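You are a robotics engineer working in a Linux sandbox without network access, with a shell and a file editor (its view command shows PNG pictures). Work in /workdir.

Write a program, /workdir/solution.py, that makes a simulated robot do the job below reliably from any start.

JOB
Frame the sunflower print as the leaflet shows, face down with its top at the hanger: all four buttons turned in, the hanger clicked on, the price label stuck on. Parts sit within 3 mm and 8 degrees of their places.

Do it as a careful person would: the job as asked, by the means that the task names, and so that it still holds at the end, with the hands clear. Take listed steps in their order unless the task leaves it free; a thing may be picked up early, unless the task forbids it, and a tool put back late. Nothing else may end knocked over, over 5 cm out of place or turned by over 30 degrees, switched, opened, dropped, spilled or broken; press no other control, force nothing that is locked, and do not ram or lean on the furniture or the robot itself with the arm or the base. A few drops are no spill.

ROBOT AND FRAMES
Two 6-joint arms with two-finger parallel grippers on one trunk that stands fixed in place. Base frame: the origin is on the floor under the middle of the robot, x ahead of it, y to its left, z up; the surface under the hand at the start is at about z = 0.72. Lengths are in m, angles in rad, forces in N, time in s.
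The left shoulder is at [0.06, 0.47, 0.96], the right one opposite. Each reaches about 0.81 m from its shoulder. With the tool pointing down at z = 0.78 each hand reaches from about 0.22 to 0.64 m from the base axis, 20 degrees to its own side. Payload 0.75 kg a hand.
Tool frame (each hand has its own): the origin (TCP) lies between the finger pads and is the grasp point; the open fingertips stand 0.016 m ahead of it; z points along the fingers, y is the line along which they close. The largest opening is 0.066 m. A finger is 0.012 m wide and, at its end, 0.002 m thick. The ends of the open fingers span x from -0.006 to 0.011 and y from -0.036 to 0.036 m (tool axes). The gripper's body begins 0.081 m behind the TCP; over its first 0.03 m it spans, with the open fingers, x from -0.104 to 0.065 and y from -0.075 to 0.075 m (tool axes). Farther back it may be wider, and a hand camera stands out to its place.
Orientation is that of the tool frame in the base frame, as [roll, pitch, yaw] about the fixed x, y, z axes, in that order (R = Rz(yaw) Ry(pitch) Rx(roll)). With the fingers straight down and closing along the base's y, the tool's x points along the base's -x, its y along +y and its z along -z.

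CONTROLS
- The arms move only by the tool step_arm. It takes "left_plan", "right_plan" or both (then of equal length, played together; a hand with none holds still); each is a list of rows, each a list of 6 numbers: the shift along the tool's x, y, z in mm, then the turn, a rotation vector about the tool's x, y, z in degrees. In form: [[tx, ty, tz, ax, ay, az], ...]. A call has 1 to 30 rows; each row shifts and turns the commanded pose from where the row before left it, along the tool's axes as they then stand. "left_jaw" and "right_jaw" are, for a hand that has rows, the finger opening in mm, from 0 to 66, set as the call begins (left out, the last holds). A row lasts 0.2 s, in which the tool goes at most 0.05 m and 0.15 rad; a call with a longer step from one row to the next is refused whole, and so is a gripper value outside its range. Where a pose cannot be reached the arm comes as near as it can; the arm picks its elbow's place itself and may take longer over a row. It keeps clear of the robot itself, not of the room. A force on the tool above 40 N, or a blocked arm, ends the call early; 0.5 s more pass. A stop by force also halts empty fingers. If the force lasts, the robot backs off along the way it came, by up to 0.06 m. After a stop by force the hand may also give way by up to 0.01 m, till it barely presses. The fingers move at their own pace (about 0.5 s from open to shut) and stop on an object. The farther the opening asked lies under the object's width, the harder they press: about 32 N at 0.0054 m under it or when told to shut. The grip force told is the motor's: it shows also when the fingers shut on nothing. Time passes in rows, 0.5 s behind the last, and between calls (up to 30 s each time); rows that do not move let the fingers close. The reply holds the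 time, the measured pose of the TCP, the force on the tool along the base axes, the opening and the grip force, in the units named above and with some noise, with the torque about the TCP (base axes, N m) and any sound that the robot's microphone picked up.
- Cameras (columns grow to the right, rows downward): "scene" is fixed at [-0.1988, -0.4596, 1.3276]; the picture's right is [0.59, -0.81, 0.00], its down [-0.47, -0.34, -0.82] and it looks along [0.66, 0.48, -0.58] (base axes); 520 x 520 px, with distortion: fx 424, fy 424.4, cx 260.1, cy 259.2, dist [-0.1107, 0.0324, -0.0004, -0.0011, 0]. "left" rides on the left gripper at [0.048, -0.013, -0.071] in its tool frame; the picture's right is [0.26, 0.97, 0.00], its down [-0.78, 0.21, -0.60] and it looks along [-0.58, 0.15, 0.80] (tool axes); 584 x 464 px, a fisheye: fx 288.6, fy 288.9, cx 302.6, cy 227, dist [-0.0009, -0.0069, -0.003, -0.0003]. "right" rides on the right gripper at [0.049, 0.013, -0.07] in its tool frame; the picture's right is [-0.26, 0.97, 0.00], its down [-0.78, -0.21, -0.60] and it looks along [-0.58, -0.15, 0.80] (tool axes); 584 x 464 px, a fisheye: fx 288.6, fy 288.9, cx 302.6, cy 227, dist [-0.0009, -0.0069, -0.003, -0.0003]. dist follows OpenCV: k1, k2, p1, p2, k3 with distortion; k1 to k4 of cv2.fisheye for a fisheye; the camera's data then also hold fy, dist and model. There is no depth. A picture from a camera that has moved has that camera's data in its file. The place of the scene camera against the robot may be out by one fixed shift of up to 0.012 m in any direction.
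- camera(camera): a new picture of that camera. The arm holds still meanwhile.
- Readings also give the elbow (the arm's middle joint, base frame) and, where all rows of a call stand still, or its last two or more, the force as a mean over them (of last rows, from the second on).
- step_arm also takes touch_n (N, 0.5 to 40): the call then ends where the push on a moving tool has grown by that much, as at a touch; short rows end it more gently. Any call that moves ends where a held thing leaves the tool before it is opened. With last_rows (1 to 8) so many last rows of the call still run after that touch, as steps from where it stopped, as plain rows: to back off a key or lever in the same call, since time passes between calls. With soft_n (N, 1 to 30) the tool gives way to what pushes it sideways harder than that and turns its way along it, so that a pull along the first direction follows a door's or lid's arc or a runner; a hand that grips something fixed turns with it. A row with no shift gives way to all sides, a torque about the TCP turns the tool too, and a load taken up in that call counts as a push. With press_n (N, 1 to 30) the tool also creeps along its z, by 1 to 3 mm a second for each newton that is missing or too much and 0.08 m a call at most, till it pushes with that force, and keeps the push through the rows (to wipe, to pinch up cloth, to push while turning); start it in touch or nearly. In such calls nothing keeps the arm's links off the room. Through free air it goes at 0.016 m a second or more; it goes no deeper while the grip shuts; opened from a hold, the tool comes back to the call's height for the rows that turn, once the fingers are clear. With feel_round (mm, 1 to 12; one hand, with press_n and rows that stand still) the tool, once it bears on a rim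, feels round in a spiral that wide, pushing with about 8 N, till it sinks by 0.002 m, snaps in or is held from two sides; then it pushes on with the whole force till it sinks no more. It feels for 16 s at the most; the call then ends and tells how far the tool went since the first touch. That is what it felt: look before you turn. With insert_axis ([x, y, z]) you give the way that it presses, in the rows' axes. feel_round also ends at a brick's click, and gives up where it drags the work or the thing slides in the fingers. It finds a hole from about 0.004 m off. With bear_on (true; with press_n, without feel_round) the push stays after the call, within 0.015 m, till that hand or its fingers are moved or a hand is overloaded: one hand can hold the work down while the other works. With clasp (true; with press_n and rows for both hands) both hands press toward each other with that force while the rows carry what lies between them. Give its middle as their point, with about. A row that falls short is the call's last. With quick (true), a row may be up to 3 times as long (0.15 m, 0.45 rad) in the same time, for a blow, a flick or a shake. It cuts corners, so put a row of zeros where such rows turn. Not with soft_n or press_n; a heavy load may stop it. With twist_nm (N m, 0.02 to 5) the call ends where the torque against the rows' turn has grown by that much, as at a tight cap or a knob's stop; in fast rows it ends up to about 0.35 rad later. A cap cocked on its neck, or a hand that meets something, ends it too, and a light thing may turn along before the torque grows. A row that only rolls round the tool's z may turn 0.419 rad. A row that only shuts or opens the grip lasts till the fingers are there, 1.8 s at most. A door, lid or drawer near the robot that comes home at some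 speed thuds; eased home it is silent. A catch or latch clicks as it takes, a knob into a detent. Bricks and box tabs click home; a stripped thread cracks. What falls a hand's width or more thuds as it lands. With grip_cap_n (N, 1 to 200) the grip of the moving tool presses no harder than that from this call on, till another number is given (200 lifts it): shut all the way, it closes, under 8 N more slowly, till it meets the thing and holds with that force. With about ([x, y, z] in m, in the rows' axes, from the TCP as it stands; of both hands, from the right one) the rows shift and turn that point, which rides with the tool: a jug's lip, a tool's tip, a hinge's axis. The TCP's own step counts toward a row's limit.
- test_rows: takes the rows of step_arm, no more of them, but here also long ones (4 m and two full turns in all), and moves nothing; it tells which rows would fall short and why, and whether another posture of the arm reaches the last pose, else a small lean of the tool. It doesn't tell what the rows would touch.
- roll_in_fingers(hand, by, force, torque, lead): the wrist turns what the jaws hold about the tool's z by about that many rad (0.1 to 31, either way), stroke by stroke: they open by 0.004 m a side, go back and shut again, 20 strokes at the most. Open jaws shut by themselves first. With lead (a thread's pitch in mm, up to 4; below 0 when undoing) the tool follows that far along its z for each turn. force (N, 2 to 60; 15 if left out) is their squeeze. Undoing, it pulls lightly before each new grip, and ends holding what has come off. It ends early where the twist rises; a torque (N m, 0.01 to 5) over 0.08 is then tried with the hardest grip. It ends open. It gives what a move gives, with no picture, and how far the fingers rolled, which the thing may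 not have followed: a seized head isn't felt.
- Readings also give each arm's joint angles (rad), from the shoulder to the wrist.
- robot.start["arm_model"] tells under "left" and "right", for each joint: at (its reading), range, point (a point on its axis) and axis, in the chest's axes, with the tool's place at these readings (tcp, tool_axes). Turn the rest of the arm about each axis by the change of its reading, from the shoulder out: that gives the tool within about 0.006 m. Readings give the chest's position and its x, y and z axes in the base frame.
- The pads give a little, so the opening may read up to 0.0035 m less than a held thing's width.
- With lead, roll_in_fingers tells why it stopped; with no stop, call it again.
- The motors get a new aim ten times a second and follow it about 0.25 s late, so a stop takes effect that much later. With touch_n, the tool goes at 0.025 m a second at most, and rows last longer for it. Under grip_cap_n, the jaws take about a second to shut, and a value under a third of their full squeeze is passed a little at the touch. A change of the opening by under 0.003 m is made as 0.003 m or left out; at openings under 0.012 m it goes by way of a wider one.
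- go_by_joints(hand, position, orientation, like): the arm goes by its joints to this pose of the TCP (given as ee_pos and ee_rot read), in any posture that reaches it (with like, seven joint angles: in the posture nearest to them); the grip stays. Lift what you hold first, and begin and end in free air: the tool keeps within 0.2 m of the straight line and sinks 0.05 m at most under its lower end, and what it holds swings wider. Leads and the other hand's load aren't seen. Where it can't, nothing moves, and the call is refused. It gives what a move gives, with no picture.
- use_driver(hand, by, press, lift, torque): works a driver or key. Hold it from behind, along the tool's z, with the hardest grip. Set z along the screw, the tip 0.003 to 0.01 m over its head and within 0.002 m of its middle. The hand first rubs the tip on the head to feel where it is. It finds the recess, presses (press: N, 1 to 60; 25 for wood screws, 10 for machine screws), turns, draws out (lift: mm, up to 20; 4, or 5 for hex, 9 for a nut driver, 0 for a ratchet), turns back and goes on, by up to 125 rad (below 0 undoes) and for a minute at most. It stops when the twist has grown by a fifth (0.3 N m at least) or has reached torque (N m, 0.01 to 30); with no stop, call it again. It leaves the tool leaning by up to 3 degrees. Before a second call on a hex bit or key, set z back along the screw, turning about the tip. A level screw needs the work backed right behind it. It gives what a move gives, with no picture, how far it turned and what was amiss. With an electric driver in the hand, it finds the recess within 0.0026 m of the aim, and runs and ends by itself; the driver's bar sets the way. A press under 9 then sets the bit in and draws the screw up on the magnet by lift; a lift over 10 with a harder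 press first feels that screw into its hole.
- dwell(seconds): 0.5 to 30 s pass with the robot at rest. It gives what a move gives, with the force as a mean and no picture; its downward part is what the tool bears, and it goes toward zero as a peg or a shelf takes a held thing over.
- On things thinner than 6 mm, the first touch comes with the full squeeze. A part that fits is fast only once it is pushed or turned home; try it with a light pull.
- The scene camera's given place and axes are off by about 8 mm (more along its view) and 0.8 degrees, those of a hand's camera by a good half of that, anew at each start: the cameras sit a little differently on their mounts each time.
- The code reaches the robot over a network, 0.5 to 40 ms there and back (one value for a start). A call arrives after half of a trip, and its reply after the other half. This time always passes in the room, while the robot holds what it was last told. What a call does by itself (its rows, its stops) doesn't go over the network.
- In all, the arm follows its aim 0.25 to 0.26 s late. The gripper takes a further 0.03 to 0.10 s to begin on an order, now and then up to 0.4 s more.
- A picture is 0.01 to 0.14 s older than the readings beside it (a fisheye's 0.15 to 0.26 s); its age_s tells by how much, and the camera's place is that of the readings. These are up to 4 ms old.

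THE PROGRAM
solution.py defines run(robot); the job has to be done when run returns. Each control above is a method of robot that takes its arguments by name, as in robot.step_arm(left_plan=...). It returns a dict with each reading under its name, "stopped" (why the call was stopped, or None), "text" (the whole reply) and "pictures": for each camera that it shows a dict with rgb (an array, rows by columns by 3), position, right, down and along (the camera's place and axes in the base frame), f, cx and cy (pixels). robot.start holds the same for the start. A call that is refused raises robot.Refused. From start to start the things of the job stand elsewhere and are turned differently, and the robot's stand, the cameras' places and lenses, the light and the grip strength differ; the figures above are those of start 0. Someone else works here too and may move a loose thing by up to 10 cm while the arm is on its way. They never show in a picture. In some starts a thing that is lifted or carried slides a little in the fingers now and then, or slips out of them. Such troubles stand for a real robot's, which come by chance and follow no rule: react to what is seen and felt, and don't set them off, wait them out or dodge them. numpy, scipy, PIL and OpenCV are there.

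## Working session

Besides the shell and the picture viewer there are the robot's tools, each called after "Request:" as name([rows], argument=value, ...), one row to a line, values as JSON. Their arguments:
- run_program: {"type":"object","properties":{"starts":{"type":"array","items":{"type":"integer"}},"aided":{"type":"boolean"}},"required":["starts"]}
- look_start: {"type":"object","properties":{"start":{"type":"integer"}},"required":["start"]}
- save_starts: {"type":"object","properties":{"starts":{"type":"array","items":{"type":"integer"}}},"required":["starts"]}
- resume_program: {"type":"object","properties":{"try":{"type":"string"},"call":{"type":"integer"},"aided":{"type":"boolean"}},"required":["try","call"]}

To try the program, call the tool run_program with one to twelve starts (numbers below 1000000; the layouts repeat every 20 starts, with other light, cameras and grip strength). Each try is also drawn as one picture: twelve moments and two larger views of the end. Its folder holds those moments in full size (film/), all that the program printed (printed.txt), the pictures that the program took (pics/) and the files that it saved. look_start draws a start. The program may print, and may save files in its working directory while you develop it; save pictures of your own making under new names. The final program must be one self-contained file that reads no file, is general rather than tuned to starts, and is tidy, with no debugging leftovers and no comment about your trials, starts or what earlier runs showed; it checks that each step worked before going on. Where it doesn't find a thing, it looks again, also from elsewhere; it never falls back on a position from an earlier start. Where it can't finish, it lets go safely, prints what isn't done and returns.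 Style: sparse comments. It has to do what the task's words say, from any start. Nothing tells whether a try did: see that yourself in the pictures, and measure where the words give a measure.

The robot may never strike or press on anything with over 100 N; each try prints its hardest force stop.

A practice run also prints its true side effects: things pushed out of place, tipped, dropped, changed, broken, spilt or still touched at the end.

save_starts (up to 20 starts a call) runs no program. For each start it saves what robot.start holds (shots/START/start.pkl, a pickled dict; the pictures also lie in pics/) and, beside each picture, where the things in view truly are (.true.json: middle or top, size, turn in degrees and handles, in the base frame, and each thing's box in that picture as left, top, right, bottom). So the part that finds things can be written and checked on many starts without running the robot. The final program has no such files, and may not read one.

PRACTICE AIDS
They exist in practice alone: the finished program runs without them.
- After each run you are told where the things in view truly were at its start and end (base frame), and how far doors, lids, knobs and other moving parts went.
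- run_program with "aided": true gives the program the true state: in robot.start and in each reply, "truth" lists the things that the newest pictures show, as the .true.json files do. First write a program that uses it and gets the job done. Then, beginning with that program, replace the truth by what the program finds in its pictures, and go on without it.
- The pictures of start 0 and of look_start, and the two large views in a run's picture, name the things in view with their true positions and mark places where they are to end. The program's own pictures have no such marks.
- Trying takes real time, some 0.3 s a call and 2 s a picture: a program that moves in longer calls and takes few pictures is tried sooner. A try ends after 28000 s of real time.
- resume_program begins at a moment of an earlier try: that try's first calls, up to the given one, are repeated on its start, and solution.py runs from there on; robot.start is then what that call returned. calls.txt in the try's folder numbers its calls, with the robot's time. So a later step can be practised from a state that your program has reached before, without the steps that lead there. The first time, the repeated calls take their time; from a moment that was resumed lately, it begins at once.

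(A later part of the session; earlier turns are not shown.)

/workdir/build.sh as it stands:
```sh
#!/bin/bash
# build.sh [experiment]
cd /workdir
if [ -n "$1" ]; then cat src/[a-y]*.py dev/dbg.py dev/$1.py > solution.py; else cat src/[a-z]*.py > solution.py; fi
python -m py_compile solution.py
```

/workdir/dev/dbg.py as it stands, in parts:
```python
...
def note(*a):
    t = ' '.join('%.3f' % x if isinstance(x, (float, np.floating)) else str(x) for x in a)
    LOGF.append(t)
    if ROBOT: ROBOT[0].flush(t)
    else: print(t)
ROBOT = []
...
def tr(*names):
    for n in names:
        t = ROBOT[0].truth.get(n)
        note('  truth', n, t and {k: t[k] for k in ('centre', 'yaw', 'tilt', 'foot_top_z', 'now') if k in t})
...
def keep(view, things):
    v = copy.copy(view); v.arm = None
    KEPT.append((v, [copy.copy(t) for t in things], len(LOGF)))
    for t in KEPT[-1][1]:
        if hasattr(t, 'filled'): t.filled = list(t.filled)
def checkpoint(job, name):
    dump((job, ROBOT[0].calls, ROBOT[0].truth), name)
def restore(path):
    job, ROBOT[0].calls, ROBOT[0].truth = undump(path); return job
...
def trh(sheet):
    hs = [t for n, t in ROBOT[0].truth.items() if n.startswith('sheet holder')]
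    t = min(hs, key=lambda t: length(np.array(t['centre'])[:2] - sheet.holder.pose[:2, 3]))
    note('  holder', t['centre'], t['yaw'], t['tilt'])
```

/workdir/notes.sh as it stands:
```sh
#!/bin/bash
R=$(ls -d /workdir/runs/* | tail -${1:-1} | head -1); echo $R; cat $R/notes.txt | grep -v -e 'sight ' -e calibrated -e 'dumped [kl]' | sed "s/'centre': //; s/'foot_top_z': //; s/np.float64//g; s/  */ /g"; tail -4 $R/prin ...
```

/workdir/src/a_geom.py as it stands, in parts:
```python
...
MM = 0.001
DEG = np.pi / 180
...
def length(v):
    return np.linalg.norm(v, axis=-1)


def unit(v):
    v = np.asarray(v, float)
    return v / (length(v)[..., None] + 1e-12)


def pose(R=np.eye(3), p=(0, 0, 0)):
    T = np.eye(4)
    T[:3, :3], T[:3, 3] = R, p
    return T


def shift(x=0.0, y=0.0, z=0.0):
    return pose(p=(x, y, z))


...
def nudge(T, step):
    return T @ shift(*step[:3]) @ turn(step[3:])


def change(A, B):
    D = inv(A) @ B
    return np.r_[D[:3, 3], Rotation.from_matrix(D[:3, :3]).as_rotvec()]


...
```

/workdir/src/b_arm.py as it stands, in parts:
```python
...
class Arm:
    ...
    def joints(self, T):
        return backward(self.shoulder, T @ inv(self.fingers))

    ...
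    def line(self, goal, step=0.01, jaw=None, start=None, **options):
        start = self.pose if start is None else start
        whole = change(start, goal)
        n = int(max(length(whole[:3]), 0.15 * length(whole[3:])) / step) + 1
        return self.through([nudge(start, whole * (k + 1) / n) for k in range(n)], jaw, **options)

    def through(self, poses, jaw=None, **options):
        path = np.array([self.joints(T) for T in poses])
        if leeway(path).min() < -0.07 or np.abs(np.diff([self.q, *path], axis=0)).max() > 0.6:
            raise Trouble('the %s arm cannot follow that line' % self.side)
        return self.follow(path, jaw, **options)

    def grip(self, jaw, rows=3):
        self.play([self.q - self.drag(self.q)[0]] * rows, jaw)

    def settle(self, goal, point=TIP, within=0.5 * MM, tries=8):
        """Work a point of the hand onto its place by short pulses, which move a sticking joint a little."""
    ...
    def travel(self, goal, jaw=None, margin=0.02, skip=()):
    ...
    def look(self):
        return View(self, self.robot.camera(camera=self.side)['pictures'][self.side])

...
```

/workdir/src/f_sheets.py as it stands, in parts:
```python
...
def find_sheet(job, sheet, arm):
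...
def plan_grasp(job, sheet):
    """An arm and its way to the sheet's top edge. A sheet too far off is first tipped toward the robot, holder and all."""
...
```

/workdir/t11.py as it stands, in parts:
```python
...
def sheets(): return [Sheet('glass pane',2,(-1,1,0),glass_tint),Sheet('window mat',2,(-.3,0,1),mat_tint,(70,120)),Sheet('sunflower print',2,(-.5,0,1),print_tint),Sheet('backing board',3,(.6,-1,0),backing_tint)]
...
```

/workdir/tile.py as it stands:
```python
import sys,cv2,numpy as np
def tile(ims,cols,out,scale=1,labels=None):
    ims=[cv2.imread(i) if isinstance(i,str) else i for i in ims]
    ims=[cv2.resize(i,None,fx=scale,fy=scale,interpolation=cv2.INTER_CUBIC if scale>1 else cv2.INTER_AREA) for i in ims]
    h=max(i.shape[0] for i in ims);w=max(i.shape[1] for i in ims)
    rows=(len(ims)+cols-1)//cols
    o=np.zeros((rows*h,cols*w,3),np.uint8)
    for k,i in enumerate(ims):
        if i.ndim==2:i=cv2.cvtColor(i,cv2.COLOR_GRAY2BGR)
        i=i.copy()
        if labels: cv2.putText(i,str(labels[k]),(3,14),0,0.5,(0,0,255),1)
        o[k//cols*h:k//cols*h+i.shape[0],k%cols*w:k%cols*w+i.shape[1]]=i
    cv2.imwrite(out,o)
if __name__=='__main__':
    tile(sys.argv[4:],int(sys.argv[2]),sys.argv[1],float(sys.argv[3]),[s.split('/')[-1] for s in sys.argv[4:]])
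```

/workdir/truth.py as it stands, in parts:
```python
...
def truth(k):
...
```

```bash
cd /workdir && cat src/e_job.py src/f_sheets.py
```

```text
# ---------------------------------------------------------------- the job

MIDDLE = np.array([0.43, 0.0, TABLE])
FACING = np.arange(-150, -29, 6) * DEG
LOOSE = np.repeat([0.02, 0.1], 3)
SLIDING = np.array([0.02, 0.02, 0.3 * MM, 2 * MM, 2 * MM, 0.2])


class Job:
    def __init__(self, robot):
        self.frame = Frame()
        self.unseen = Thing('unseen part of the table', [block(150, 900, -600, 600, 0, 165),
                                                        block(620, 900, -330, 350, 0, 275)], flat(0, 0, 0))
        self.sheets = [Sheet('glass pane', 2, (-1, 1, 0), glass_tint),
                       Sheet('window mat', 2, (-0.3, 0, 1), mat_tint, (68, 114)),
                       Print('sunflower print', 2, (-0.5, 0, 1), print_tint),
                       Sheet('backing board', 3, (0.6, -1, 0), backing_tint)]
        self.feeder, self.leaflet = Feeder(), Leaflet()
        self.things = [self.frame, self.unseen, self.feeder, self.leaflet, *self.sheets]
        self.things += [sheet.holder for sheet in self.sheets]
        self.left, self.right = self.arms = [Arm(robot, side, self.things) for side in ('left', 'right')]
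        self.left.other, self.right.other = self.right, self.left
        self.sightings, self.places = [], []

    def park(self, arm):
        arm.travel(arm.joints(facing(-Z, Y, (0.3, 0.38 * arm.sign, 0.99))))

    def sight_frame(self, view, radius, yaws):
        """Measure the frame from one view, for the calibration."""
        frame = self.frame
        score, guess = search(frame, [view], frame.centre, radius, yaws, 4 * MM)
        fits = []
        for half in (0, np.pi)[:1 + (np.ptp(yaws) > np.pi)]:
            frame.pose = guess @ turn(Z * half)
            fits.append((fit(frame, [view], LOOSE, (12, 8, 5, 3, 2, 1.5)), frame.pose, frame.firmness))
        share, frame.pose, frame.firmness = max(fits, key=lambda option: option[0])
        note('sight', view.arm.side, score, [round(f[0], 2) for f in fits], frame.centre)
        if score < 0.5 or share < 0.65 or not view.sees(view.project(apply(frame.pose, frame.PLATE))).any():
            return False
        self.sightings.append((view.arm, view.raw, max(len(self.places) - 1, 0), inv(view.pose) @ frame.pose,
                               frame.firmness))
        return True

    def recalibrate(self):
        self.places, errors = calibrate(self.arms, self.sightings, self.places)
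        self.frame.pose = self.places[-1]
        note('calibrated', errors.round(1))

    def survey(self):
        """Look at the frame from many sides with each hand, to learn the arms' errors."""
        frame, views = self.frame, []
        frame.pose = flat(*MIDDLE[:2], 0)
        for arm in self.arms:
            arm.sync()
        self.park(self.right)
        for arm in self.arms:
            own, good = [], 0
            for side, rise, roll in ((140, 65, 1), (95, 55, 2.4), (90, 75, 0), (175, 55, 0.8), (150, 75, -1),
                                     (120, 60, 1.5), (160, 60, 0), (110, 70, 0.5)):
                arm.travel(arm.vantage(frame.centre, side * DEG * arm.sign, rise * DEG, 0.28, -roll * arm.sign), OPEN)
                own.append(arm.look())
                yaws = yaw_of(frame.pose) + np.arange(-8, 9, 4) * DEG if good else np.arange(0, 360, 5) * DEG
                before = frame.pose
                if self.sight_frame(own[-1], 0.06 if good else 0.18, yaws):
                    good += 1
                    self.places = self.places or [flat(*frame.centre[:2], yaw_of(frame.pose))]
                    self.recalibrate()
                else:
                    frame.pose = before
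                if good == 5:
                    break
            if good < 3:
                raise Trouble('the frame was not found')
            arm.outline, share = finger_mount(arm, own)
            note('fingers', share, change(arm.lens, arm.outline) / MM)
            self.recalibrate()
            for x, y, side, rise in ((0.5, 0.32, 175, 50), (0.55, 0.3, 140, 55), (0.34, 0.25, 170, 80)):
                arm.travel(arm.vantage(np.array([x, y * arm.sign, 0.76]), side * DEG * arm.sign, rise * DEG, 0.3))
                own.append(arm.look())
            self.park(arm)
            views += own
        for view in views:
            view.place()
        frame.known = True
        return views

    def take_stock(self, views):
        for thing in (*self.sheets, self.feeder, self.leaflet):
            score, T = search(thing, views, (0.52, 0), (0.3, 0.5), FACING, 5 * MM)
            note('stock', thing.name, score, T[:2, 3], yaw_of(T) / DEG)
            thing.stand(T)
        self.unseen.known = False

    def move_frame(self, goal):
        """Take the frame by a side rail and slide it to the goal."""
        frame, options = self.frame, []
        for arm, x, y, lean, half in itertools.product(self.arms, (-63.5, 63.5), (-48, 48), (0, -20, 20), (1, -1)):
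            hold = facing(heading(np.pi / 2, (lean - 90) * DEG), X * half, MM * np.array([x, y, 7.5])) @ shift(*-TIP)
            poses = [shift(z=h) @ T @ hold for T, h in ((frame.pose, 0.06), (frame.pose, 0), (goal, 0), (goal, 0.06))]
            options.append((arm.ease(poses, [frame], 0.045, margin=0.004) - abs(lean) / 200, arm, poses))
        ease, arm, (above, hold, there, away) = max(options, key=lambda option: option[0])
        note('move frame', arm.side, ease)
        arm.travel(arm.joints(above), 0.045)
        arm.line(shift(z=0.022) @ hold)
        note(arm.settle(shift(z=0.022) @ hold, within=MM) / MM)
        arm.line(hold, 0.006)
        note(arm.settle(hold, within=MM) / MM)
        arm.grip(0.015)
        note(arm.gap)
        arm.line(shift(z=2 * MM) @ there, free=False)
        note(change(arm.pose, there) / MM)
        arm.grip(0.045)
        arm.line(away)
        frame.pose = goal


# ---------------------------------------------------------------- the four sheets

SLOPE, STEEP = 30 * DEG, 60 * DEG
BITE, CHUTE = 4 * MM, 38 * MM


def seat_height(frame):
    return frame.LIP * MM + sum(sheet.thickness for sheet in frame.filled)


def laying(frame, sheet, side=1, offset=(0, 0, 0), slope=SLOPE, roll=0.0):
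    """The sheet's pose on the frame, raised about its far corner on that side from where it is to lie."""
    z = seat_height(frame)
    corner = np.array([51 * MM * side, 76 * MM, z])
    return (shift(*offset) @ about(corner, Y * roll * side) @ about(corner, -X * slope)
            @ shift(z=z + sheet.thickness / 2) @ turn(X * np.pi))


def release(frame, grip, cant=30 * DEG):
    """Poses of the open hand in which a sheet's near edge slides down a corner of the lower finger and off its tip."""
    far = np.array([0, 76.3 * MM, seat_height(frame)])
    tip = TIP + Y * CHUTE / 2 * np.sign(grip[1, 2])

    def hand(slope, pitch, roll):
        edge = far + 0.152 * heading(-np.pi / 2, slope)
        return shift(*edge) @ turn(X * (np.pi - pitch)) @ shift(0, -76 * MM, -CHUTE / 2) @ inv(grip) @ about(tip, Z * roll)

    slopes = np.array([5, 25]) * DEG
    lowest = np.interp((frame.TOP + 5) * MM, [apply(hand(slope, STEEP, cant), tip)[2] for slope in slopes], slopes)
    way = [hand(*step) for step in np.linspace((SLOPE - CHUTE / 0.3, SLOPE, 0), (lowest, STEEP, cant), 14)]
    x, y, _ = apply(way[-1], tip)
    way.append(shift(-0.042 - x, -0.082 - y) @ way[-1])
    return [frame.pose @ T for T in way]


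def find_sheet(job, sheet, arm):
    for rise, distance in ((40, 0.2), (50, 0.28), (60, 0.36)):
        front = sheet.pose[:3, 2]
        arm.travel(arm.vantage(apply(sheet.pose, outline(corners(*sheet.SIZE, 0), 0.03)[0]), np.arctan2(front[1], front[0]), rise * DEG, distance), OPEN)
        view = arm.look()
        before, fits = sheet.holder.pose, []
        for guess in (before, search(sheet, [view], sheet.centre, 0.12, FACING, 4 * MM, 0.7)[1]):
            sheet.stand(guess)
            share = fit(sheet, [view], [0.02, 0.004, 0.02, 0.02, 0.15, 0.02], (12, 8, 5, 3, 2), [sheet.holder])
            fits.append((share, sheet.pose))
        share, sheet.pose = max(fits, key=lambda option: option[0])
        note('find', sheet.name, [round(f[0], 2) for f in fits], sheet.centre, yaw_of(sheet.pose) / DEG); tr(sheet.name)
        keep(view, [sheet])
        if share > 0.7:
            sheet.holder.pose = flat(*apply(sheet.pose, -82 * MM * Y)[:2], yaw_of(sheet.pose))
            return
        sheet.stand(before)
    raise Trouble('the %s was not found' % sheet.name)


def plan_grasp(job, sheet):
    """An arm and its way to the sheet's top edge. A sheet too far off is first tipped toward the robot, holder and all."""
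    heel = MM * np.array([0, -82, 34])
    options = []
    for arm, skew, half, tip in itertools.product(job.arms, (0, 15, -15, 30, -30), (1, -1), range(0, 33, 4)):
        hold = shift(y=76 * MM - BITE) @ turn(Z * skew * DEG) @ facing(-Y, Z * half) @ shift(-TIP[0])
        held = sheet.pose @ about(heel, X * tip * DEG) @ hold
        lifted = shift(*(0.035 * (held @ inv(hold))[:3, 1])) @ held
        if min(leeway(arm.joints(T)) for T in (held, lifted)) < 0.03:
            continue
        for lean in range(0, 50, 4):
            arc = [sheet.pose @ about(heel, X * tip * DEG * s) @ about(76 * MM * Y, X * lean * DEG * (1 - s)) @ hold
                   for s in np.linspace(0, 1, tip // 2 + 2)]
            way = [arc[0] @ shift(z=-0.05)] + arc + [lifted]
            if (tip or not lean) and min(leeway(arm.joints(T)) for T in way) > 0.03:
                options.append((tip + abs(skew) / 4, arm, hold, way))
                break
    rated = []
    for cost, arm, hold, way in sorted(options, key=lambda option: option[0])[:16]:
        frame = job.frame
        lay = [frame.pose @ laying(frame, sheet, offset=Z * h) @ hold for h in (0.03, 0)] + release(frame, inv(hold))[::7]
        ease = min(arm.ease([way[0], way[1], way[-2], way[-1]], [sheet], 0.04), arm.ease(lay, [frame, sheet], 0.02, margin=0))
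        if ease > 0:
            rated.append((cost - 10 * ease, cost, arm, hold, way))
    if not rated:
        raise Trouble('the %s is out of reach' % sheet.name)
    note('plan', [(round(r[0], 1), r[1], r[2].side) for r in rated[:5]])
    return min(rated, key=lambda option: option[0])[2:]


def take_sheet(job, sheet):
    find_sheet(job, sheet, job.left if sheet.centre[1] > 0 else job.right)
    arm, hold, (above, first, *arc, lifted) = plan_grasp(job, sheet)
    arm.travel(arm.joints(above), 0.04, 0.012)
    note('above', arm.settle(above, within=1.5 * MM) / MM)
    arm.line(first)
    if len(arc) > 1:
        arm.through([first] * 3 + arc, 0.016)
    note('at', arm.settle(arc[-1], within=1.5 * MM, tries=4) / MM)
    arm.grip(0)
    note('gap', arm.gap / MM, change(arc[-1], arm.pose) / MM)
    arm.line(lifted, 0.005, free=False)
    note('gap', arm.gap / MM)
    arm.load = (sheet, inv(hold))
    sheet.known = False
    keep(arm.look(), [sheet]); trh(sheet)
    return arm


def watch(job, arm):
    """Measure the frame and the held sheet with both cameras."""
    frame, (sheet, grip) = job.frame, arm.load
    own, other = arm.look(), arm.other.look()
    sheet.pose = arm.pose @ grip
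    shares = fit_together([frame, sheet], [np.repeat([5 * MM, 0.02], 3), [4 * MM, 4 * MM, 1.5 * MM, 0.02, 0.015, 0.05]],
                          own, other)
    arm.load = (sheet, inv(arm.pose) @ sheet.pose)
    note('watch', np.array(shares).round(2), (change(grip, arm.load[1]) / MM).round(1),
         'corners', (apply(inv(frame.pose) @ sheet.pose, corners(102, 152, sheet.thickness / 2 / MM)[:2]) / MM).round(1).tolist(),
         'frame', (frame.centre / MM).round(1), yaw_of(frame.pose) / DEG)
    keep(own, [frame, sheet])
    keep(other, [frame, sheet])
    return min(shares)


def enter(job, arm, side):
    """Lower one far corner into the rebate, push it into the frame's corner, and bring the other one down."""
    frame, (sheet, _) = job.frame, arm.load
    depth = frame.TOP - seat_height(frame) / MM
    sunk = 0.0 if frame.filled else 4.0
    roll = (depth - sunk + 4) / 102

    def hand(x, y, z, tilt=roll):
        return frame.pose @ laying(frame, sheet, side, MM * np.array([x * side, y, z]), roll=tilt) @ inv(arm.load[1])

    corner = MM * np.array([51 * side, -76, 0])
    for height, within in ((depth + 3, 1.2), (sunk + 0.5, 0.8)):
        goal = hand(-4, -6, height)
        arm.line(goal, 0.004)
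        note('settle', arm.settle(goal, apply(arm.load[1], corner), within * MM) / MM)
        watch(job, arm)
    way = [hand(*step) for step in np.linspace((-4, -6, sunk, roll), (2, 2, sunk, roll), 6)[1:]]
    way += [hand(*step) for step in np.linspace((2, 2, sunk, roll), (4.5, 4, sunk, 0), 7)[1:]]
    way += [hand(*step) for step in np.linspace((4.5, 4, sunk, 0), (4, 6, 0, 0), 3)[1:]]
    arm.through(way, free=False)
    watch(job, arm)


def let_down(job, arm):
    frame, (sheet, grip) = job.frame, arm.load
    *way, out = release(frame, grip)
    arm.load = None
    arm.through(way[:1] + way, CHUTE, free=False)
    arm.line(out, 0.003)
    arm.line(out @ shift(z=-0.06))


def overlook(job, arm, margin=0.02):
    frame = job.frame
    arm.travel(arm.vantage(apply(frame.pose, outline(corners(151, 150, 16, 25), 0.02)[0]),
                           yaw_of(frame.pose) + (90 + 70 * arm.sign) * DEG, 68 * DEG, 0.18, margin=margin), OPEN)


def inspect(job, sheet, first):
    """Where the sheet has come to lie, as seen from both sides."""
    frame = job.frame
    other = first.look()
    job.park(first)
    overlook(job, first.other)
    own = first.other.look()
    fit(frame, [own], np.repeat([0.01, 0.02], 3), (12, 8, 5))
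    sheet.pose = frame.pose @ laying(frame, sheet, slope=0)
    shares = fit_together([frame, sheet], [np.repeat([5 * MM, 0.02], 3), np.repeat([5 * MM, 0.04], 3)], own, other)
    miss = apply(inv(frame.pose) @ sheet.pose, corners(*sheet.SIZE, 0)) - apply(laying(frame, sheet, slope=0), corners(*sheet.SIZE, 0))
    note('inspect', np.round(shares, 2), (miss / MM).round(1).tolist())
    keep(own, [frame, sheet]); keep(other, [frame, sheet])
    return miss


def lay_sheet(job, sheet):
    frame = job.frame
    arm = take_sheet(job, sheet); tr(sheet.name)
    arm.travel(arm.joints(frame.pose @ laying(frame, sheet, offset=Z * 0.035) @ inv(arm.load[1])))
    sheet.pose, sheet.known = arm.pose @ arm.load[1], True
    overlook(job, arm.other, 0.03)
    watch(job, arm)
    enter(job, arm, 1 if frame.centre[1] > 0 else -1)
    let_down(job, arm)
    sheet.known = False
    inspect(job, sheet, arm.other); tr(sheet.name, 'picture frame')
    frame.filled.append(sheet)
```

```bash
cd /workdir && cat dev/dbg.py dev/s6.py dev/s7.py kept.py
```

```text
# ---- development only
import pickle, time
np.set_printoptions(precision=4, suppress=True, linewidth=170)
LOGF = []
def note(*a):
    t = ' '.join('%.3f' % x if isinstance(x, (float, np.floating)) else str(x) for x in a)
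    LOGF.append(t)
    if ROBOT: ROBOT[0].flush(t)
    else: print(t)
ROBOT = []
class Spy:
    def __init__(s, robot):
        s.r = robot; s.start = robot.start; s.Refused = robot.Refused; s.calls = 0; s.truth = {}; s.last = robot.start; s.t = robot.start.get('time', 0); s.take(robot.start)
        s.f = open('notes.txt', 'w'); ROBOT[:] = [s]
    def flush(s, t): s.f.write('[%d %.0fs] %s\n' % (s.calls, s.t, t)); s.f.flush()
    def take(s, r):
        s.t = r.get('time', s.t)
        for th in r.get('truth') or []:
            n = th['name']
            if n == 'sheet holder':
                near = [k for k, t in s.truth.items() if k.startswith(n) and length(np.subtract(t['centre'], th['centre'])[:2]) < 0.05]
                n = near[0] if near else n + str(len(s.truth))
            s.truth[n] = th
    def __getattr__(s, n):
        f = getattr(s.r, n)
        def g(*a, **k):
            r = f(*a, **k); s.calls += 1; s.take(r)
            if n != 'camera': s.last = r
            if r.get('stopped'): s.flush('STOPPED ' + str(r['stopped'])[:150])
            if 'sound' in r.get('text', ''): s.flush('SOUND ' + r['text'][r['text'].index('sound'):][:100])
            return r
        return g
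def tr(*names):
    for n in names:
        t = ROBOT[0].truth.get(n)
        note('  truth', n, t and {k: t[k] for k in ('centre', 'yaw', 'tilt', 'foot_top_z', 'now') if k in t})
class Pk(pickle.Pickler):
    def persistent_id(s, o):
        if isinstance(o, Spy): return 'robot'
        if isinstance(o, (type, type(note))) and globals().get(o.__name__) is o and o.__module__ == Spy.__module__: return 'c:' + o.__name__
    def reducer_override(s, o):
        if globals().get(type(o).__name__) is type(o) and type(o).__module__ == Spy.__module__:
            d = dict(o.__dict__)
            if isinstance(o, View): d['rgb'] = d['rgb'].astype(np.float16)
            import copyreg
            return copyreg._reconstructor, (type(o), object, None), d
        return NotImplemented
class Upk(pickle.Unpickler):
    def persistent_load(s, p): return (ROBOT[0] if ROBOT else None) if p == 'robot' else globals()[p[2:]]
def dump(o, name):
    with open(name + '.pkl', 'wb') as f: Pk(f).dump(o)
    if ROBOT: note('dumped', name)
def undump(path):
    return Upk(open(path, 'rb')).load()
def fix(views):
    for v in views: v.rgb = v.rgb.astype(np.float32)
    return views
LAGS = []
_play = Arm.play
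def play(self, aims, jaw=None, **o):
    q0 = self.q; r = _play(self, aims, jaw, **o)
    LAGS.append((self.side, q0, np.array(aims), self.q, self.force)); return r
Arm.play = play
import copy
KEPT = []
def keep(view, things):
    v = copy.copy(view); v.arm = None
    KEPT.append((v, [copy.copy(t) for t in things], len(LOGF)))
    for t in KEPT[-1][1]:
        if hasattr(t, 'filled'): t.filled = list(t.filled)
def checkpoint(job, name):
    dump((job, ROBOT[0].calls, ROBOT[0].truth), name)
def restore(path):
    job, ROBOT[0].calls, ROBOT[0].truth = undump(path); return job
def experiment(body):
    def run(robot):
        robot = Spy(robot)
        try: body(robot)
        finally: dump(KEPT, 'kept'); dump(LAGS, 'lags')
    return run
def trh(sheet):
    hs = [t for n, t in ROBOT[0].truth.items() if n.startswith('sheet holder')]
    t = min(hs, key=lambda t: length(np.array(t['centre'])[:2] - sheet.holder.pose[:2, 3]))
    note('  holder', t['centre'], t['yaw'], t['tilt'])
@experiment
def run(robot):
    job = Job(robot)
    job.take_stock(job.survey())
    job.move_frame(flat(0.41, 0, -90 * DEG))
    for a in job.arms: job.park(a)
    checkpoint(job, 'squared')
    for sheet in job.sheets:
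        lay_sheet(job, sheet)
    for a in job.arms: job.park(a)
    checkpoint(job, 'filled')
@experiment
def run(robot):
    job = restore('/workdir/runs/019_start7/hover2.pkl')
    arm = job.left; frame = job.frame
    enter(job, arm, 1)
    checkpoint(job, 'in')
    sheet, grip = arm.load
    *way, out = release(frame, grip)
    note(arm.joints(way[-1]))
    arm.load = None
    def state():
        v = arm.look(); keep(v, [frame]); t = robot.truth[sheet.name]; f = robot.truth['picture frame']
        tip = apply(inv(frame.pose) @ arm.pose, TIP + Y * CHUTE / 2 * np.sign(grip[1, 2])) / MM
        y = (t['centre'][0] - f['centre'][0]) / MM - 76 * np.cos(t['tilt'] * DEG); z = t['foot_top_z'][1] / MM - 722
        note('tip', tip.round(1), 'edge %.0f %.0f' % (y, z), 'L %.1f' % np.hypot(tip[1] - y, tip[2] - z), f['centre'], t['centre'], t['yaw'])
    arm.through(way[:1] + way, CHUTE, free=False); state()
    for k in range(1, 11):
        arm.line(frame.pose @ shift(0, -0.0025 * k) @ inv(frame.pose) @ way[-1], 0.002); state()
from lib import *
import sys
# kept.py run cols scale [indices] [-n no overlay]
a=[x for x in sys.argv[1:] if x[0]!='-' or x[1].isdigit()]
run=last(None if a[0]=='l' else a[0]) if len(a[0])<3 or a[0][0]!='0' else glob.glob('/workdir/runs/%s*'%a[0])[0]
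K=undump(run+'/kept.pkl'); print(run,len(K))
idx=[int(x) for x in a[3:]] or range(len(K)); k=float(a[2]); ims=[]
for i in idx:
    v,things,n=K[i]; fix([v])
    things=[t for t in things if hasattr(t,'edges')] if '-n' not in sys.argv else []
    ims.append(over(v,things,k,crop='-c' in sys.argv and bool(things)))
show(ims,int(a[1]),labels=list(idx))
```

View /workdir/start0/pics/000_scene.png

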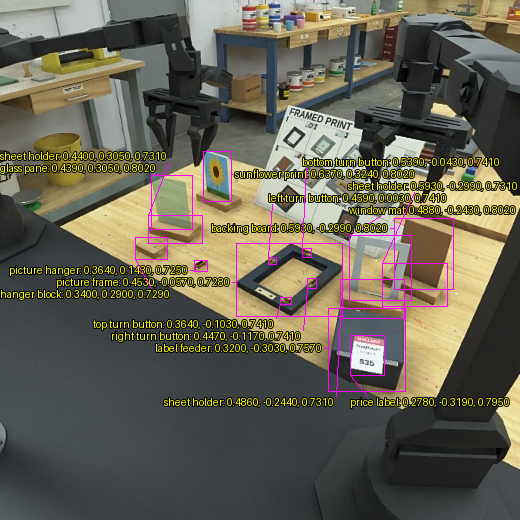

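```bash
cd /workdir && cat lib.py truth.py fake.py && ls runs runs/021_start2 && ./notes.sh 1 | cut -c1-220 | tail -50
```

```text
import glob
for _f in sorted(glob.glob('/workdir/src/[a-y]*.py'))+['/workdir/dev/dbg.py']: exec(compile(open(_f).read(),_f,'exec'))
from tile import tile
def show(ims,cols=1,out='/workdir/v/a.png',scale=1,labels=None): tile([np.ascontiguousarray(np.clip(i,0,255).astype(np.uint8)[...,::-1]) if i.ndim==3 else np.clip(i,0,255).astype(np.uint8) for i in ims],cols,out,scale,labels)
def big(v,k=1): return cv2.resize(np.clip(v.rgb,0,255).astype(np.uint8),None,fx=k,fy=k,interpolation=cv2.INTER_CUBIC)
def draw(im,uv,col=(255,0,0),k=1):
    for u,v in uv:
        if np.isfinite(u) and abs(u)<3000 and abs(v)<3000: cv2.circle(im,(int(round(((u+.5)*k-.5)*8)),int(round(((v+.5)*k-.5)*8))),5,col,-1,cv2.LINE_AA,3)
    return im
def over(v,things,k=2,crop=True,pad=25):
    im=big(v,k); U=[]
    for t,col in zip(things,[(255,0,0),(0,0,255),(0,255,0),(255,0,255),(0,255,255)]*3):
        eye=apply(inv(t.pose),v.pose[:3,3]); P=t.edges(eye)[0]
        if not len(P): continue
        P=P[~shadowed(P,eye,t.solids)]; uv=v.project(apply(t.pose,P)); U.append(uv); draw(im,uv[v.sees(uv)],col,k)
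    if crop:
        U=np.concatenate(U); a=np.maximum((U.min(0)-pad)*k,0).astype(int); b=((U.max(0)+pad)*k).astype(int); im=im[a[1]:b[1],a[0]:b[0]]
    return im
def last(k=None,n=1):
    r=sorted(glob.glob('/workdir/runs/*_start%s'%('*' if k is None else k))); return r[-n]
import json,glob
def truth(k):
    d={}
    for c in ['scene','left','right']:
        try: t=json.load(open(f'shots/{k}/pics/000_{c}.true.json'))
        except: continue
        for th in t['things']:
            n=th['name']
            if n=='sheet holder': n+=str(th['centre'])
            d.setdefault(n,th)
    return d
from lib import *
class Fake:
    class Refused(Exception): pass
    def __init__(s,k):
        s.start=pickle.load(open(f'/workdir/shots/{k}/start.pkl','rb')); s.T={n:pose(Rotation.from_euler('xyz',s.start[n+'_ee_rot']).as_matrix(),s.start[n+'_ee_pos']) for n in ('left','right')}; s.rows=0; s.gap={'left':.066,'right':.066}
    def reply(s):
        r={'stopped':None,'text':''}
        for n,T in s.T.items(): r.update({n+'_ee_pos':T[:3,3],n+'_ee_rot':Rotation.from_matrix(T[:3,:3]).as_euler('xyz'),n+'_finger_gap':s.gap[n],n+'_ft_force':[0,0,0]})
        return r
    def go_by_joints(s,**k): return s.reply()
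    def step_arm(s,**k):
        for n in s.T:
            for row in k.get(n+'_plan',[]): s.T[n]=nudge(s.T[n],np.array(row)*np.repeat([MM,DEG],3)); s.rows+=1
            if n+'_jaw' in k: s.gap[n]=k[n+'_jaw']*MM
        return s.reply()
runs:
002_start3
003_start13
004_start13
005_start13
006_start13
007_start13
008_start13
009_start0
009_start6
010_start0
010_start13
010_start27
011_start14
011_start15
011_start6
011_start9
012_start9
013_start7
014_start7
015_start7
016_start7
017_start7
018_start7
019_start7
020_start7
021_start14
021_start2
021_start7

runs/021_start2:
calls.txt
filled.pkl
film
film.png
kept.pkl
lags.pkl
notes.txt
pics
printed.txt
solution.py
squared.pkl
[105 233s] gap 1.200
[106 233s] holder [0.515, -0.335, 0.731] -115.000 0
[106 233s] truth window mat {[0.52, -0.336, 0.832], 'yaw': -115.0, 'tilt': 93, [0.755, 0.908]}
[112 253s] watch [0.98 0.91] [ 0.7 -1.9 0.1 1.1 -5.7 -1.7] corners [[-48.5, 78.1, 41.8], [53.5, 77.7, 41.7]] frame [418.3 7.9 719.6] -90.018
[114 256s] settle 0.411
[116 256s] watch [0.95 0.86] [-0.2 0.4 -1. 5.2 -8.5 -4.5] corners [[-54.7, 71.6, 33.6], [46.5, 71.2, 20.4]] frame [417.5 7.4 719.6] -89.907
[117 258s] settle 0.748
[119 258s] watch [0.96 0.86] [ 0.1 0.2 -0.9 12. -0.3 1.2] corners [[-54.7, 70.2, 22.4], [46.6, 70.6, 10.3]] frame [417.6 7.1 719.6] -89.915
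[122 262s] watch [0.93 0.88] [ 0.2 0.7 0.3 -6.6 2.1 2.1] corners [[-50.3, 75.3, 9.8], [51.7, 75.2, 9.6]] frame [421. 6.1 720. ] -89.781
[131 293s] inspect [0.97 0.87] [[0.8, 0.2, 1.2], [0.8, -0.4, 1.6], [-0.2, -0.4, 1.5], [-0.2, 0.2, 1.0]]
[131 293s] truth window mat {[0.42, 0.006, 0.729], 'yaw': -90.0, 'tilt': 0, [0.727, 0.73]}
[131 293s] truth picture frame {[0.42, 0.006, 0.728], 'yaw': -90.0, 'tilt': 0, [0.72, 0.736]}
[133 298s] find sunflower print [(1.0), (1.0)] [0.6388 0.3131 0.8018] -107.916
[133 298s] truth sunflower print {[0.634, 0.315, 0.802], 'yaw': -107.0, 'tilt': 89, [0.726, 0.878]}
[133 298s] plan [((0.2), 4.0, 'left'), ((3.5), 7.75, 'left'), ((3.8), 7.75, 'left'), ((4.2), 8.0, 'left'), ((7.5), 11.75, 'left')]
[138 308s] above 1.475
[142 314s] at 1.156
[143 316s] gap 0.800 [-0.7465 0.3556 -0.2045 -3.4652 -0.7391 0.3973]
[144 318s] gap 0.800
[145 318s] holder [0.635, 0.314, 0.731] -108.000 0
[145 318s] truth sunflower print {[0.627, 0.318, 0.843], 'yaw': -108.0, 'tilt': 85, [0.767, 0.919]}
[150 331s] watch [0.96 1. ] [-0.5 0.3 0.8 9.7 2.4 13. ] corners [[-52.4, 75.9, 42.1], [49.5, 74.7, 43.2]] frame [422.6 4.9 719.6] -90.233
[156 338s] settle 0.438
[158 338s] watch [0.94 1. ] [-0.4 0.3 -0.6 1. -2.9 -1.3] corners [[-54.8, 70.4, 30.3], [46.6, 70.4, 18.9]] frame [422.5 5.3 720.1] -90.347
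[167 347s] settle 1.396
[169 347s] watch [0.92 1. ] [ 0.2 -0.3 0. 2.2 0.1 -3.2] corners [[-53.0, 70.9, 21.0], [48.5, 70.4, 10.2]] frame [422.4 5.4 719.8] -90.381
[172 351s] watch [0.96 1. ] [-0.2 0.1 0.4 -8. -4.3 -0.6] corners [[-50.4, 75.1, 10.3], [51.6, 75.5, 10.5]] frame [428.4 1.7 720. ] -90.651
[174 356s] STOPPED stopped in row 4 (left hand): the held thing left the tool; the commanded pose is now the measured one
[180 374s] inspect [0.89 0.88] [[0.3, -1.9, -0.5], [0.3, -1.7, 0.8], [0.4, -1.5, 7.8], [0.4, -1.7, 6.5]]
[180 374s] truth sunflower print {[0.425, 0.002, 0.734], 'yaw': -91.0, 'tilt': 2, [0.73, 0.738]}
[180 374s] truth picture frame {[0.427, 0.003, 0.728], 'yaw': -91.0, 'tilt': 0, [0.72, 0.736]}
[182 380s] find backing board [(0.98), (0.98)] [ 0.7346 -0.3105 0.8027] -100.126
[182 380s] truth backing board {[0.732, -0.311, 0.802], 'yaw': -99.0, 'tilt': 90, [0.726, 0.878]}
[182 380s] plan [((15.7), 19.75, 'right'), ((15.8), 19.75, 'right'), ((15.9), 20.0, 'right'), ((15.8), 20.0, 'right'), ((19.7), 23.75, 'right')]
[191 393s] above 1.478
[197 402s] at 1.885
[198 403s] gap 2.000 [-1.7755 -2.3614 -1.9954 7.7845 -5.0262 0.6701]
[199 405s] gap 2.000
[200 405s] holder [0.722, -0.312, 0.746] -103.000 14
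[200 405s] truth backing board {[0.699, -0.306, 0.831], 'yaw': -100.0, 'tilt': 74, [0.757, 0.904]}
[205 419s] watch [0.92 0.72] [ 0. -1.5 0.4 -4.2 -5.8 18.9] corners [[-50.7, 88.6, 50.5], [51.2, 84.3, 48.8]] frame [426.4 2.6 720.2] -90.821
[214 429s] settle 4.569
[216 429s] watch [0.92 0.74] [ 1. -1.7 -0.5 -4.9 10.5 0.5] corners [[-56.0, 68.9, 24.1], [45.8, 69.9, 17.5]] frame [431. 3.3 724.1] -91.170
[225 438s] settle 5.803
[227 438s] watch [0.9 0.64] [ -2.5 0.1 -2. 20.7 -19.6 1.8] corners [[-57.9, 78.8, 34.7], [43.4, 76.5, 22.3]] frame [427.9 4.3 720.8] -90.796
[230 442s] watch [0.94 0.64] [ 1.1 -0.4 0.5 11. -18. -0.5] corners [[-54.2, 80.1, 20.3], [47.8, 78.1, 18.2]] frame [431.5 2.5 718.4] -90.077
[238 465s] inspect [0.9 0.58] [[2.2, 11.8, 14.7], [0.0, -4.2, 1.0], [-23.3, -2.3, 6.1], [-21.1, 13.7, 19.8]]
[238 465s] truth backing board {[0.436, 0.013, 0.743], 'yaw': -100.0, 'tilt': 8, [0.732, 0.755]}
[238 465s] truth picture frame {[0.432, 0.002, 0.728], 'yaw': -90.0, 'tilt': 0, [0.72, 0.736]}
[240 472s] dumped filled
```

```bash
cd /workdir && grep -h "dumped squared" runs/021_*/notes.txt; grep -h -e holder -e plan runs/021_start7/notes.txt runs/021_start14/notes.txt | cut -c1-150; cat > dev/s8.py <<'EOF'
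@experiment
def run(robot):
    job = restore('/workdir/runs/021_start2/squared.pkl')
    sheet = job.sheets[3]
    find_sheet(job, sheet, job.right)
    arm, hold, (above, first, *arc, lifted) = plan_grasp(job, sheet)
    arm.travel(arm.joints(above), 0.04, 0.012)
    arm.settle(above, within=1.5 * MM)
    arm.line(first)
    arm.through([first] * 3 + arc, 0.016)
    arm.settle(arc[-1], within=1.5 * MM, tries=4)
    arm.grip(0)
    checkpoint(job, 'gripped')
    def state(t):
        keep(arm.look(), [sheet]); note(t); trh(sheet); tr(sheet.name)
    state('gripped')
    whole = change(arc[-1], lifted) / 35
    for h in (6, 12, 16, 20, 24):
        arm.line(nudge(arc[-1], whole * h), 0.002, free=False); state('h %d' % h)
    for k in range(3):
        robot.dwell(seconds=2); state('dwell')
    arm.line(lifted, 0.002, free=False); state('top')
    for k in range(3):
        robot.dwell(seconds=2); state('dwell')
EOF
./build.sh s8
```

```text
[50 137s] dumped squared
[57 141s] dumped squared
[52 135s] dumped squared
[54 140s] plan [(np.float64(-5.6), 0.0, 'left'), (np.float64(-0.8), 3.75, 'left'), (np.float64(-0.2), 3.75, 'left'), (np.float64(-1.6), 4.0, 'left'), 
[65 157s]   holder [0.498, 0.305, 0.731] -83.000 0
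[100 220s] plan [(np.float64(-4.9), 0.0, 'right'), (np.float64(-5.1), 0.0, 'right'), (np.float64(-2.1), 3.75, 'right'), (np.float64(-1.9), 3.75, 'righ
[106 233s]   holder [0.515, -0.335, 0.731] -115.000 0
[133 298s] plan [(np.float64(0.2), 4.0, 'left'), (np.float64(3.5), 7.75, 'left'), (np.float64(3.8), 7.75, 'left'), (np.float64(4.2), 8.0, 'left'), (np
[145 318s]   holder [0.635, 0.314, 0.731] -108.000 0
[182 380s] plan [(np.float64(15.7), 19.75, 'right'), (np.float64(15.8), 19.75, 'right'), (np.float64(15.9), 20.0, 'right'), (np.float64(15.8), 20.0, '
[200 405s]   holder [0.722, -0.312, 0.746] -103.000 14
[52 141s] plan [(np.float64(-5.6), 0.0, 'left'), (np.float64(-0.8), 3.75, 'left'), (np.float64(-0.2), 3.75, 'left'), (np.float64(-1.6), 4.0, 'left'), 
[58 154s]   holder [0.514, 0.316, 0.731] -80.000 0
[87 212s] plan [(np.float64(-4.9), 0.0, 'right'), (np.float64(-5.0), 0.0, 'right'), (np.float64(-2.3), 3.75, 'right'), (np.float64(-2.2), 3.75, 'right
[92 224s]   holder [0.533, -0.262, 0.731] -93.000 0
[122 289s] plan [(np.float64(7.6), 11.75, 'left'), (np.float64(9.4), 12.0, 'left'), (np.float64(11.6), 15.75, 'left'), (np.float64(13.4), 16.0, 'left'
[132 308s]   holder [0.681, 0.356, 0.747] -81.000 14
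[158 366s] plan [(np.float64(15.6), 19.75, 'right'), (np.float64(15.4), 19.75, 'right'), (np.float64(16.5), 20.0, 'right'), (np.float64(19.6), 23.75, 
[166 383s]   holder [0.705, -0.255, 0.748] -101.000 15
```

```bash
cd /workdir && sed -i 's/021_start2/021_start14/' dev/s8.py && ./build.sh s8 && grep "dumped squared" runs/021_start14/notes.txt
```

```text
[50 137s] dumped squared
```

Request:
resume_program(try="021_start14", call=50, aided=true)

```text
start 14: the program ran to its end; ended at 183 s after 31 calls; force stops 0; side effects: framing backing is still touched; picture: runs/022_start14/film.png
truly, at the start (base frame, m): picture frame middle [0.465, 0.079, 0.728], turned -122.0 degrees; glass pane middle [0.513, 0.316, 0.802], turned -81.0 degrees; window mat middle [0.535, -0.262, 0.802], turned -93.0 degrees; sunflower print middle [0.685, 0.36, 0.802], turned -79.0 degrees; backing board middle [0.715, -0.259, 0.802], turned -103.0 degrees; price label middle [0.349, -0.265, 0.795], turned -121.0 degrees; picture hanger middle [0.334, 0.241, 0.725], turned 89.0 degrees; top turn button middle [0.365, 0.08, 0.741], turned to 0.0 degrees (shut 0.0, open 90.0); right turn button middle [0.431, 0.029, 0.741], turned to 0.0 degrees (shut 0.0, open 90.0); left turn button middle [0.499, 0.13, 0.741], turned to 0.0 degrees (shut 0.0, open 90.0); bottom turn button middle [0.548, 0.051, 0.741], turned to 0.0 degrees (shut 0.0, open 90.0); hanger block middle [0.39, 0.34, 0.729], turned -90.0 degrees; sheet holder middle [0.515, 0.316, 0.731], turned -81.0 degrees
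truly, at the end (base frame, m): picture frame middle [0.405, 0.002, 0.728], turned -90.0 degrees; glass pane middle [0.513, 0.316, 0.802], turned -81.0 degrees; window mat middle [0.535, -0.262, 0.802], turned -93.0 degrees; sunflower print middle [0.685, 0.36, 0.802], turned -79.0 degrees; backing board middle [0.681, -0.253, 0.834], turned -104.0 degrees; price label middle [0.349, -0.265, 0.795], turned -121.0 degrees; picture hanger middle [0.334, 0.241, 0.725], turned 89.0 degrees; sheet holder middle [0.703, -0.257, 0.748], turned -102.0 degrees; sheet holder middle [0.533, -0.262, 0.731], turned -93.0 degrees; hanger block middle [0.39, 0.34, 0.729], turned -90.0 degrees; label feeder middle [0.388, -0.288, 0.757], turned -121.0 degrees; framing leaflet middle [0.744, 0.054, 0.853], turned -86.0 degrees; sheet holder middle [0.515, 0.316, 0.731], turned -81.0 degrees; bottom turn button middle [0.491, 0.022, 0.741], turned to 0.0 degrees (shut 0.0, open 90.0); right turn button middle [0.403, -0.059, 0.741], turned to 0.0 degrees (shut 0.0, open 90.0); left turn button middle [0.407, 0.063, 0.741], turned to 0.0 degrees (shut 0.0, open 90.0)
truly, parts that move: top turn button turns from 0 (shut) to 90 (open) degrees: 0 at the start, 0 to 0 on the way, 0 at the end; right turn button turns from 0 (shut) to 90 (open) degrees: 0 at the start, 0 to 0 on the way, 0 at the end; left turn button turns from 0 (shut) to 90 (open) degrees: 0 at the start, 0 to 0 on the way, 0 at the end; bottom turn button turns from 0 (shut) to 90 (open) degrees: 0 at the start, 0 to 0 on the way, 0 at the end
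```

```bash
cd /workdir && ./notes.sh | cut -c1-200 | paste - - - | cut -c1-260
```

```text
/workdir/runs/022_start14	[52 143s] find backing board [(0.95), (0.95)] [ 0.718 -0.2606 0.8049] -104.087	[52 143s] truth backing board {[0.715, -0.259, 0.802], 'yaw': -103.0, 'tilt': 90, [0.726, 0.878]}
[52 143s] plan [((15.6), 19.75, 'right'), ((15.4), 19.75, 'right'), ((16.6), 20.0, 'right'), ((16.4), 20.0, 'right'), ((19.6), 23.75, 'right')]	[56 156s] dumped gripped	[57 156s] gripped
[57 156s] holder [0.712, -0.258, 0.739] -104.000 13	[57 156s] truth backing board {[0.692, -0.253, 0.811], 'yaw': -104.0, 'tilt': 74, [0.737, 0.884]}	[59 157s] h 6
[59 157s] holder [0.711, -0.258, 0.738] -104.000 13	[59 157s] truth backing board {[0.692, -0.253, 0.81], 'yaw': -104.0, 'tilt': 74, [0.737, 0.884]}	[61 159s] h 12
[61 159s] holder [0.707, -0.258, 0.739] -104.000 12	[61 159s] truth backing board {[0.688, -0.253, 0.813], 'yaw': -104.0, 'tilt': 75, [0.739, 0.887]}	[63 161s] h 16
[63 161s] holder [0.705, -0.259, 0.74] -103.000 12	[63 161s] truth backing board {[0.686, -0.254, 0.817], 'yaw': -104.0, 'tilt': 75, [0.743, 0.891]}	[65 163s] h 20
[65 163s] holder [0.704, -0.259, 0.742] -103.000 12	[65 163s] truth backing board {[0.684, -0.254, 0.82], 'yaw': -104.0, 'tilt': 75, [0.745, 0.894]}	[67 165s] h 24
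[67 165s] holder [0.704, -0.259, 0.744] -102.000 13	[67 165s] truth backing board {[0.684, -0.253, 0.823], 'yaw': -104.0, 'tilt': 75, [0.749, 0.898]}	[69 168s] dwell
[69 168s] holder [0.704, -0.258, 0.744] -102.000 13	[69 168s] truth backing board {[0.684, -0.253, 0.824], 'yaw': -104.0, 'tilt': 75, [0.75, 0.898]}	[71 170s] dwell
[71 170s] holder [0.704, -0.258, 0.744] -102.000 13	[71 170s] truth backing board {[0.684, -0.253, 0.825], 'yaw': -104.0, 'tilt': 75, [0.75, 0.899]}	[73 173s] dwell
[73 173s] holder [0.704, -0.258, 0.744] -102.000 13	[73 173s] truth backing board {[0.684, -0.253, 0.825], 'yaw': -104.0, 'tilt': 75, [0.751, 0.899]}	[75 176s] top
[75 176s] holder [0.703, -0.257, 0.748] -102.000 15	[75 176s] truth backing board {[0.682, -0.253, 0.834], 'yaw': -104.0, 'tilt': 75, [0.76, 0.908]}	[77 178s] dwell
[77 178s] holder [0.703, -0.257, 0.748] -102.000 15	[77 178s] truth backing board {[0.682, -0.253, 0.834], 'yaw': -104.0, 'tilt': 75, [0.759, 0.908]}	[79 181s] dwell
[79 181s] holder [0.703, -0.257, 0.748] -102.000 15	[79 181s] truth backing board {[0.681, -0.253, 0.834], 'yaw': -104.0, 'tilt': 75, [0.76, 0.908]}	[81 183s] dwell
[81 183s] holder [0.703, -0.257, 0.748] -102.000 15	[81 183s] truth backing board {[0.681, -0.253, 0.834], 'yaw': -104.0, 'tilt': 75, [0.76, 0.908]}	
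```

```bash
cd /workdir && python kept.py l 3 1 1 4 6 9 12 -n
```

```text
/workdir/runs/022_start14 14
```

View /workdir/runs/022_start14/film.png

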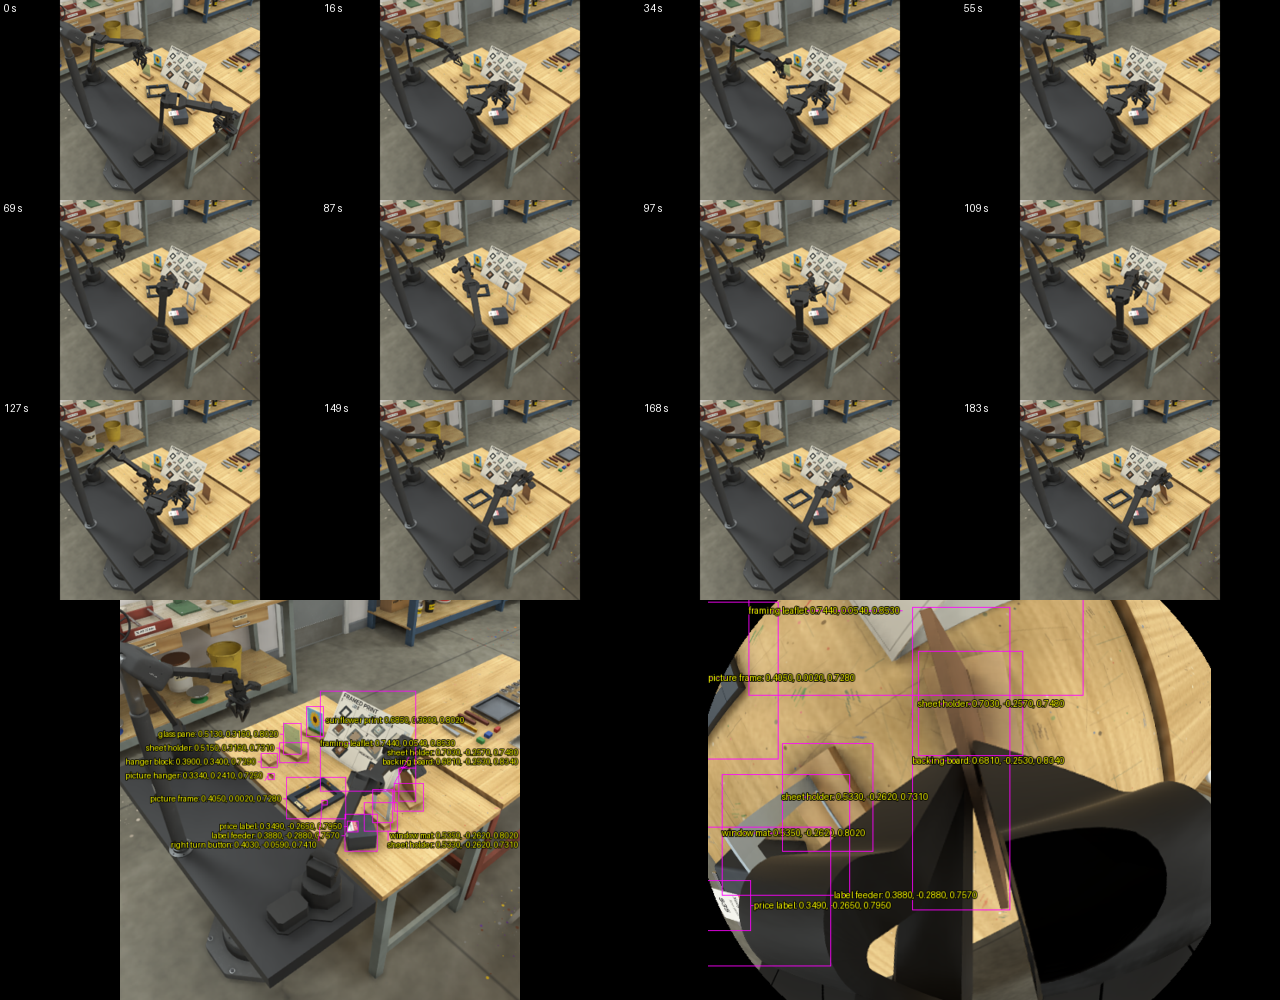

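```bash
cd /workdir && cat > dev/s8.py <<'EOF'
@experiment
def run(robot):
    job = restore('/workdir/runs/022_start14/gripped.pkl')
    sheet = job.sheets[3]; arm = job.right
    def state(t):
        keep(arm.look(), [sheet]); note(t, arm.force)
        hs = [t for n, t in ROBOT[0].truth.items() if n.startswith('sheet holder')]
        t = min(hs, key=lambda t: length(np.array(t['centre'])[:2] - sheet.holder.pose[:2, 3]))
        note(t['centre'], t['yaw'], t['tilt'], t['foot_top_z']); tr(sheet.name)
    T = arm.pose
    up = unit(np.cos(16 * DEG) * Z + np.sin(16 * DEG) * sheet.pose[:3, 2])
    for h in (20, 30, 38, 46, 54, 62, 70):
        arm.line(shift(*up * h * MM) @ T, 0.004, free=False); state('h %d' % h)
EOF
./build.sh s8; head -70 runs/022_start14/calls.txt | tail -22 | cut -c1-100
```

```text
49 135.6 s step_arm
50 136.9 s step_arm
51 142.6 s step_arm
52 142.6 s camera
53 149.2 s step_arm
54 151.3 s step_arm
55 154.6 s step_arm
56 155.7 s step_arm
57 155.8 s camera
58 157.1 s step_arm
59 157.1 s camera
60 159.1 s step_arm
61 159.1 s camera
62 161.1 s step_arm
63 161.1 s camera
64 163.0 s step_arm
65 163.0 s camera
66 165.2 s step_arm
67 165.2 s camera
68 167.8 s dwell
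69 167.8 s camera
70 170.3 s dwell
```

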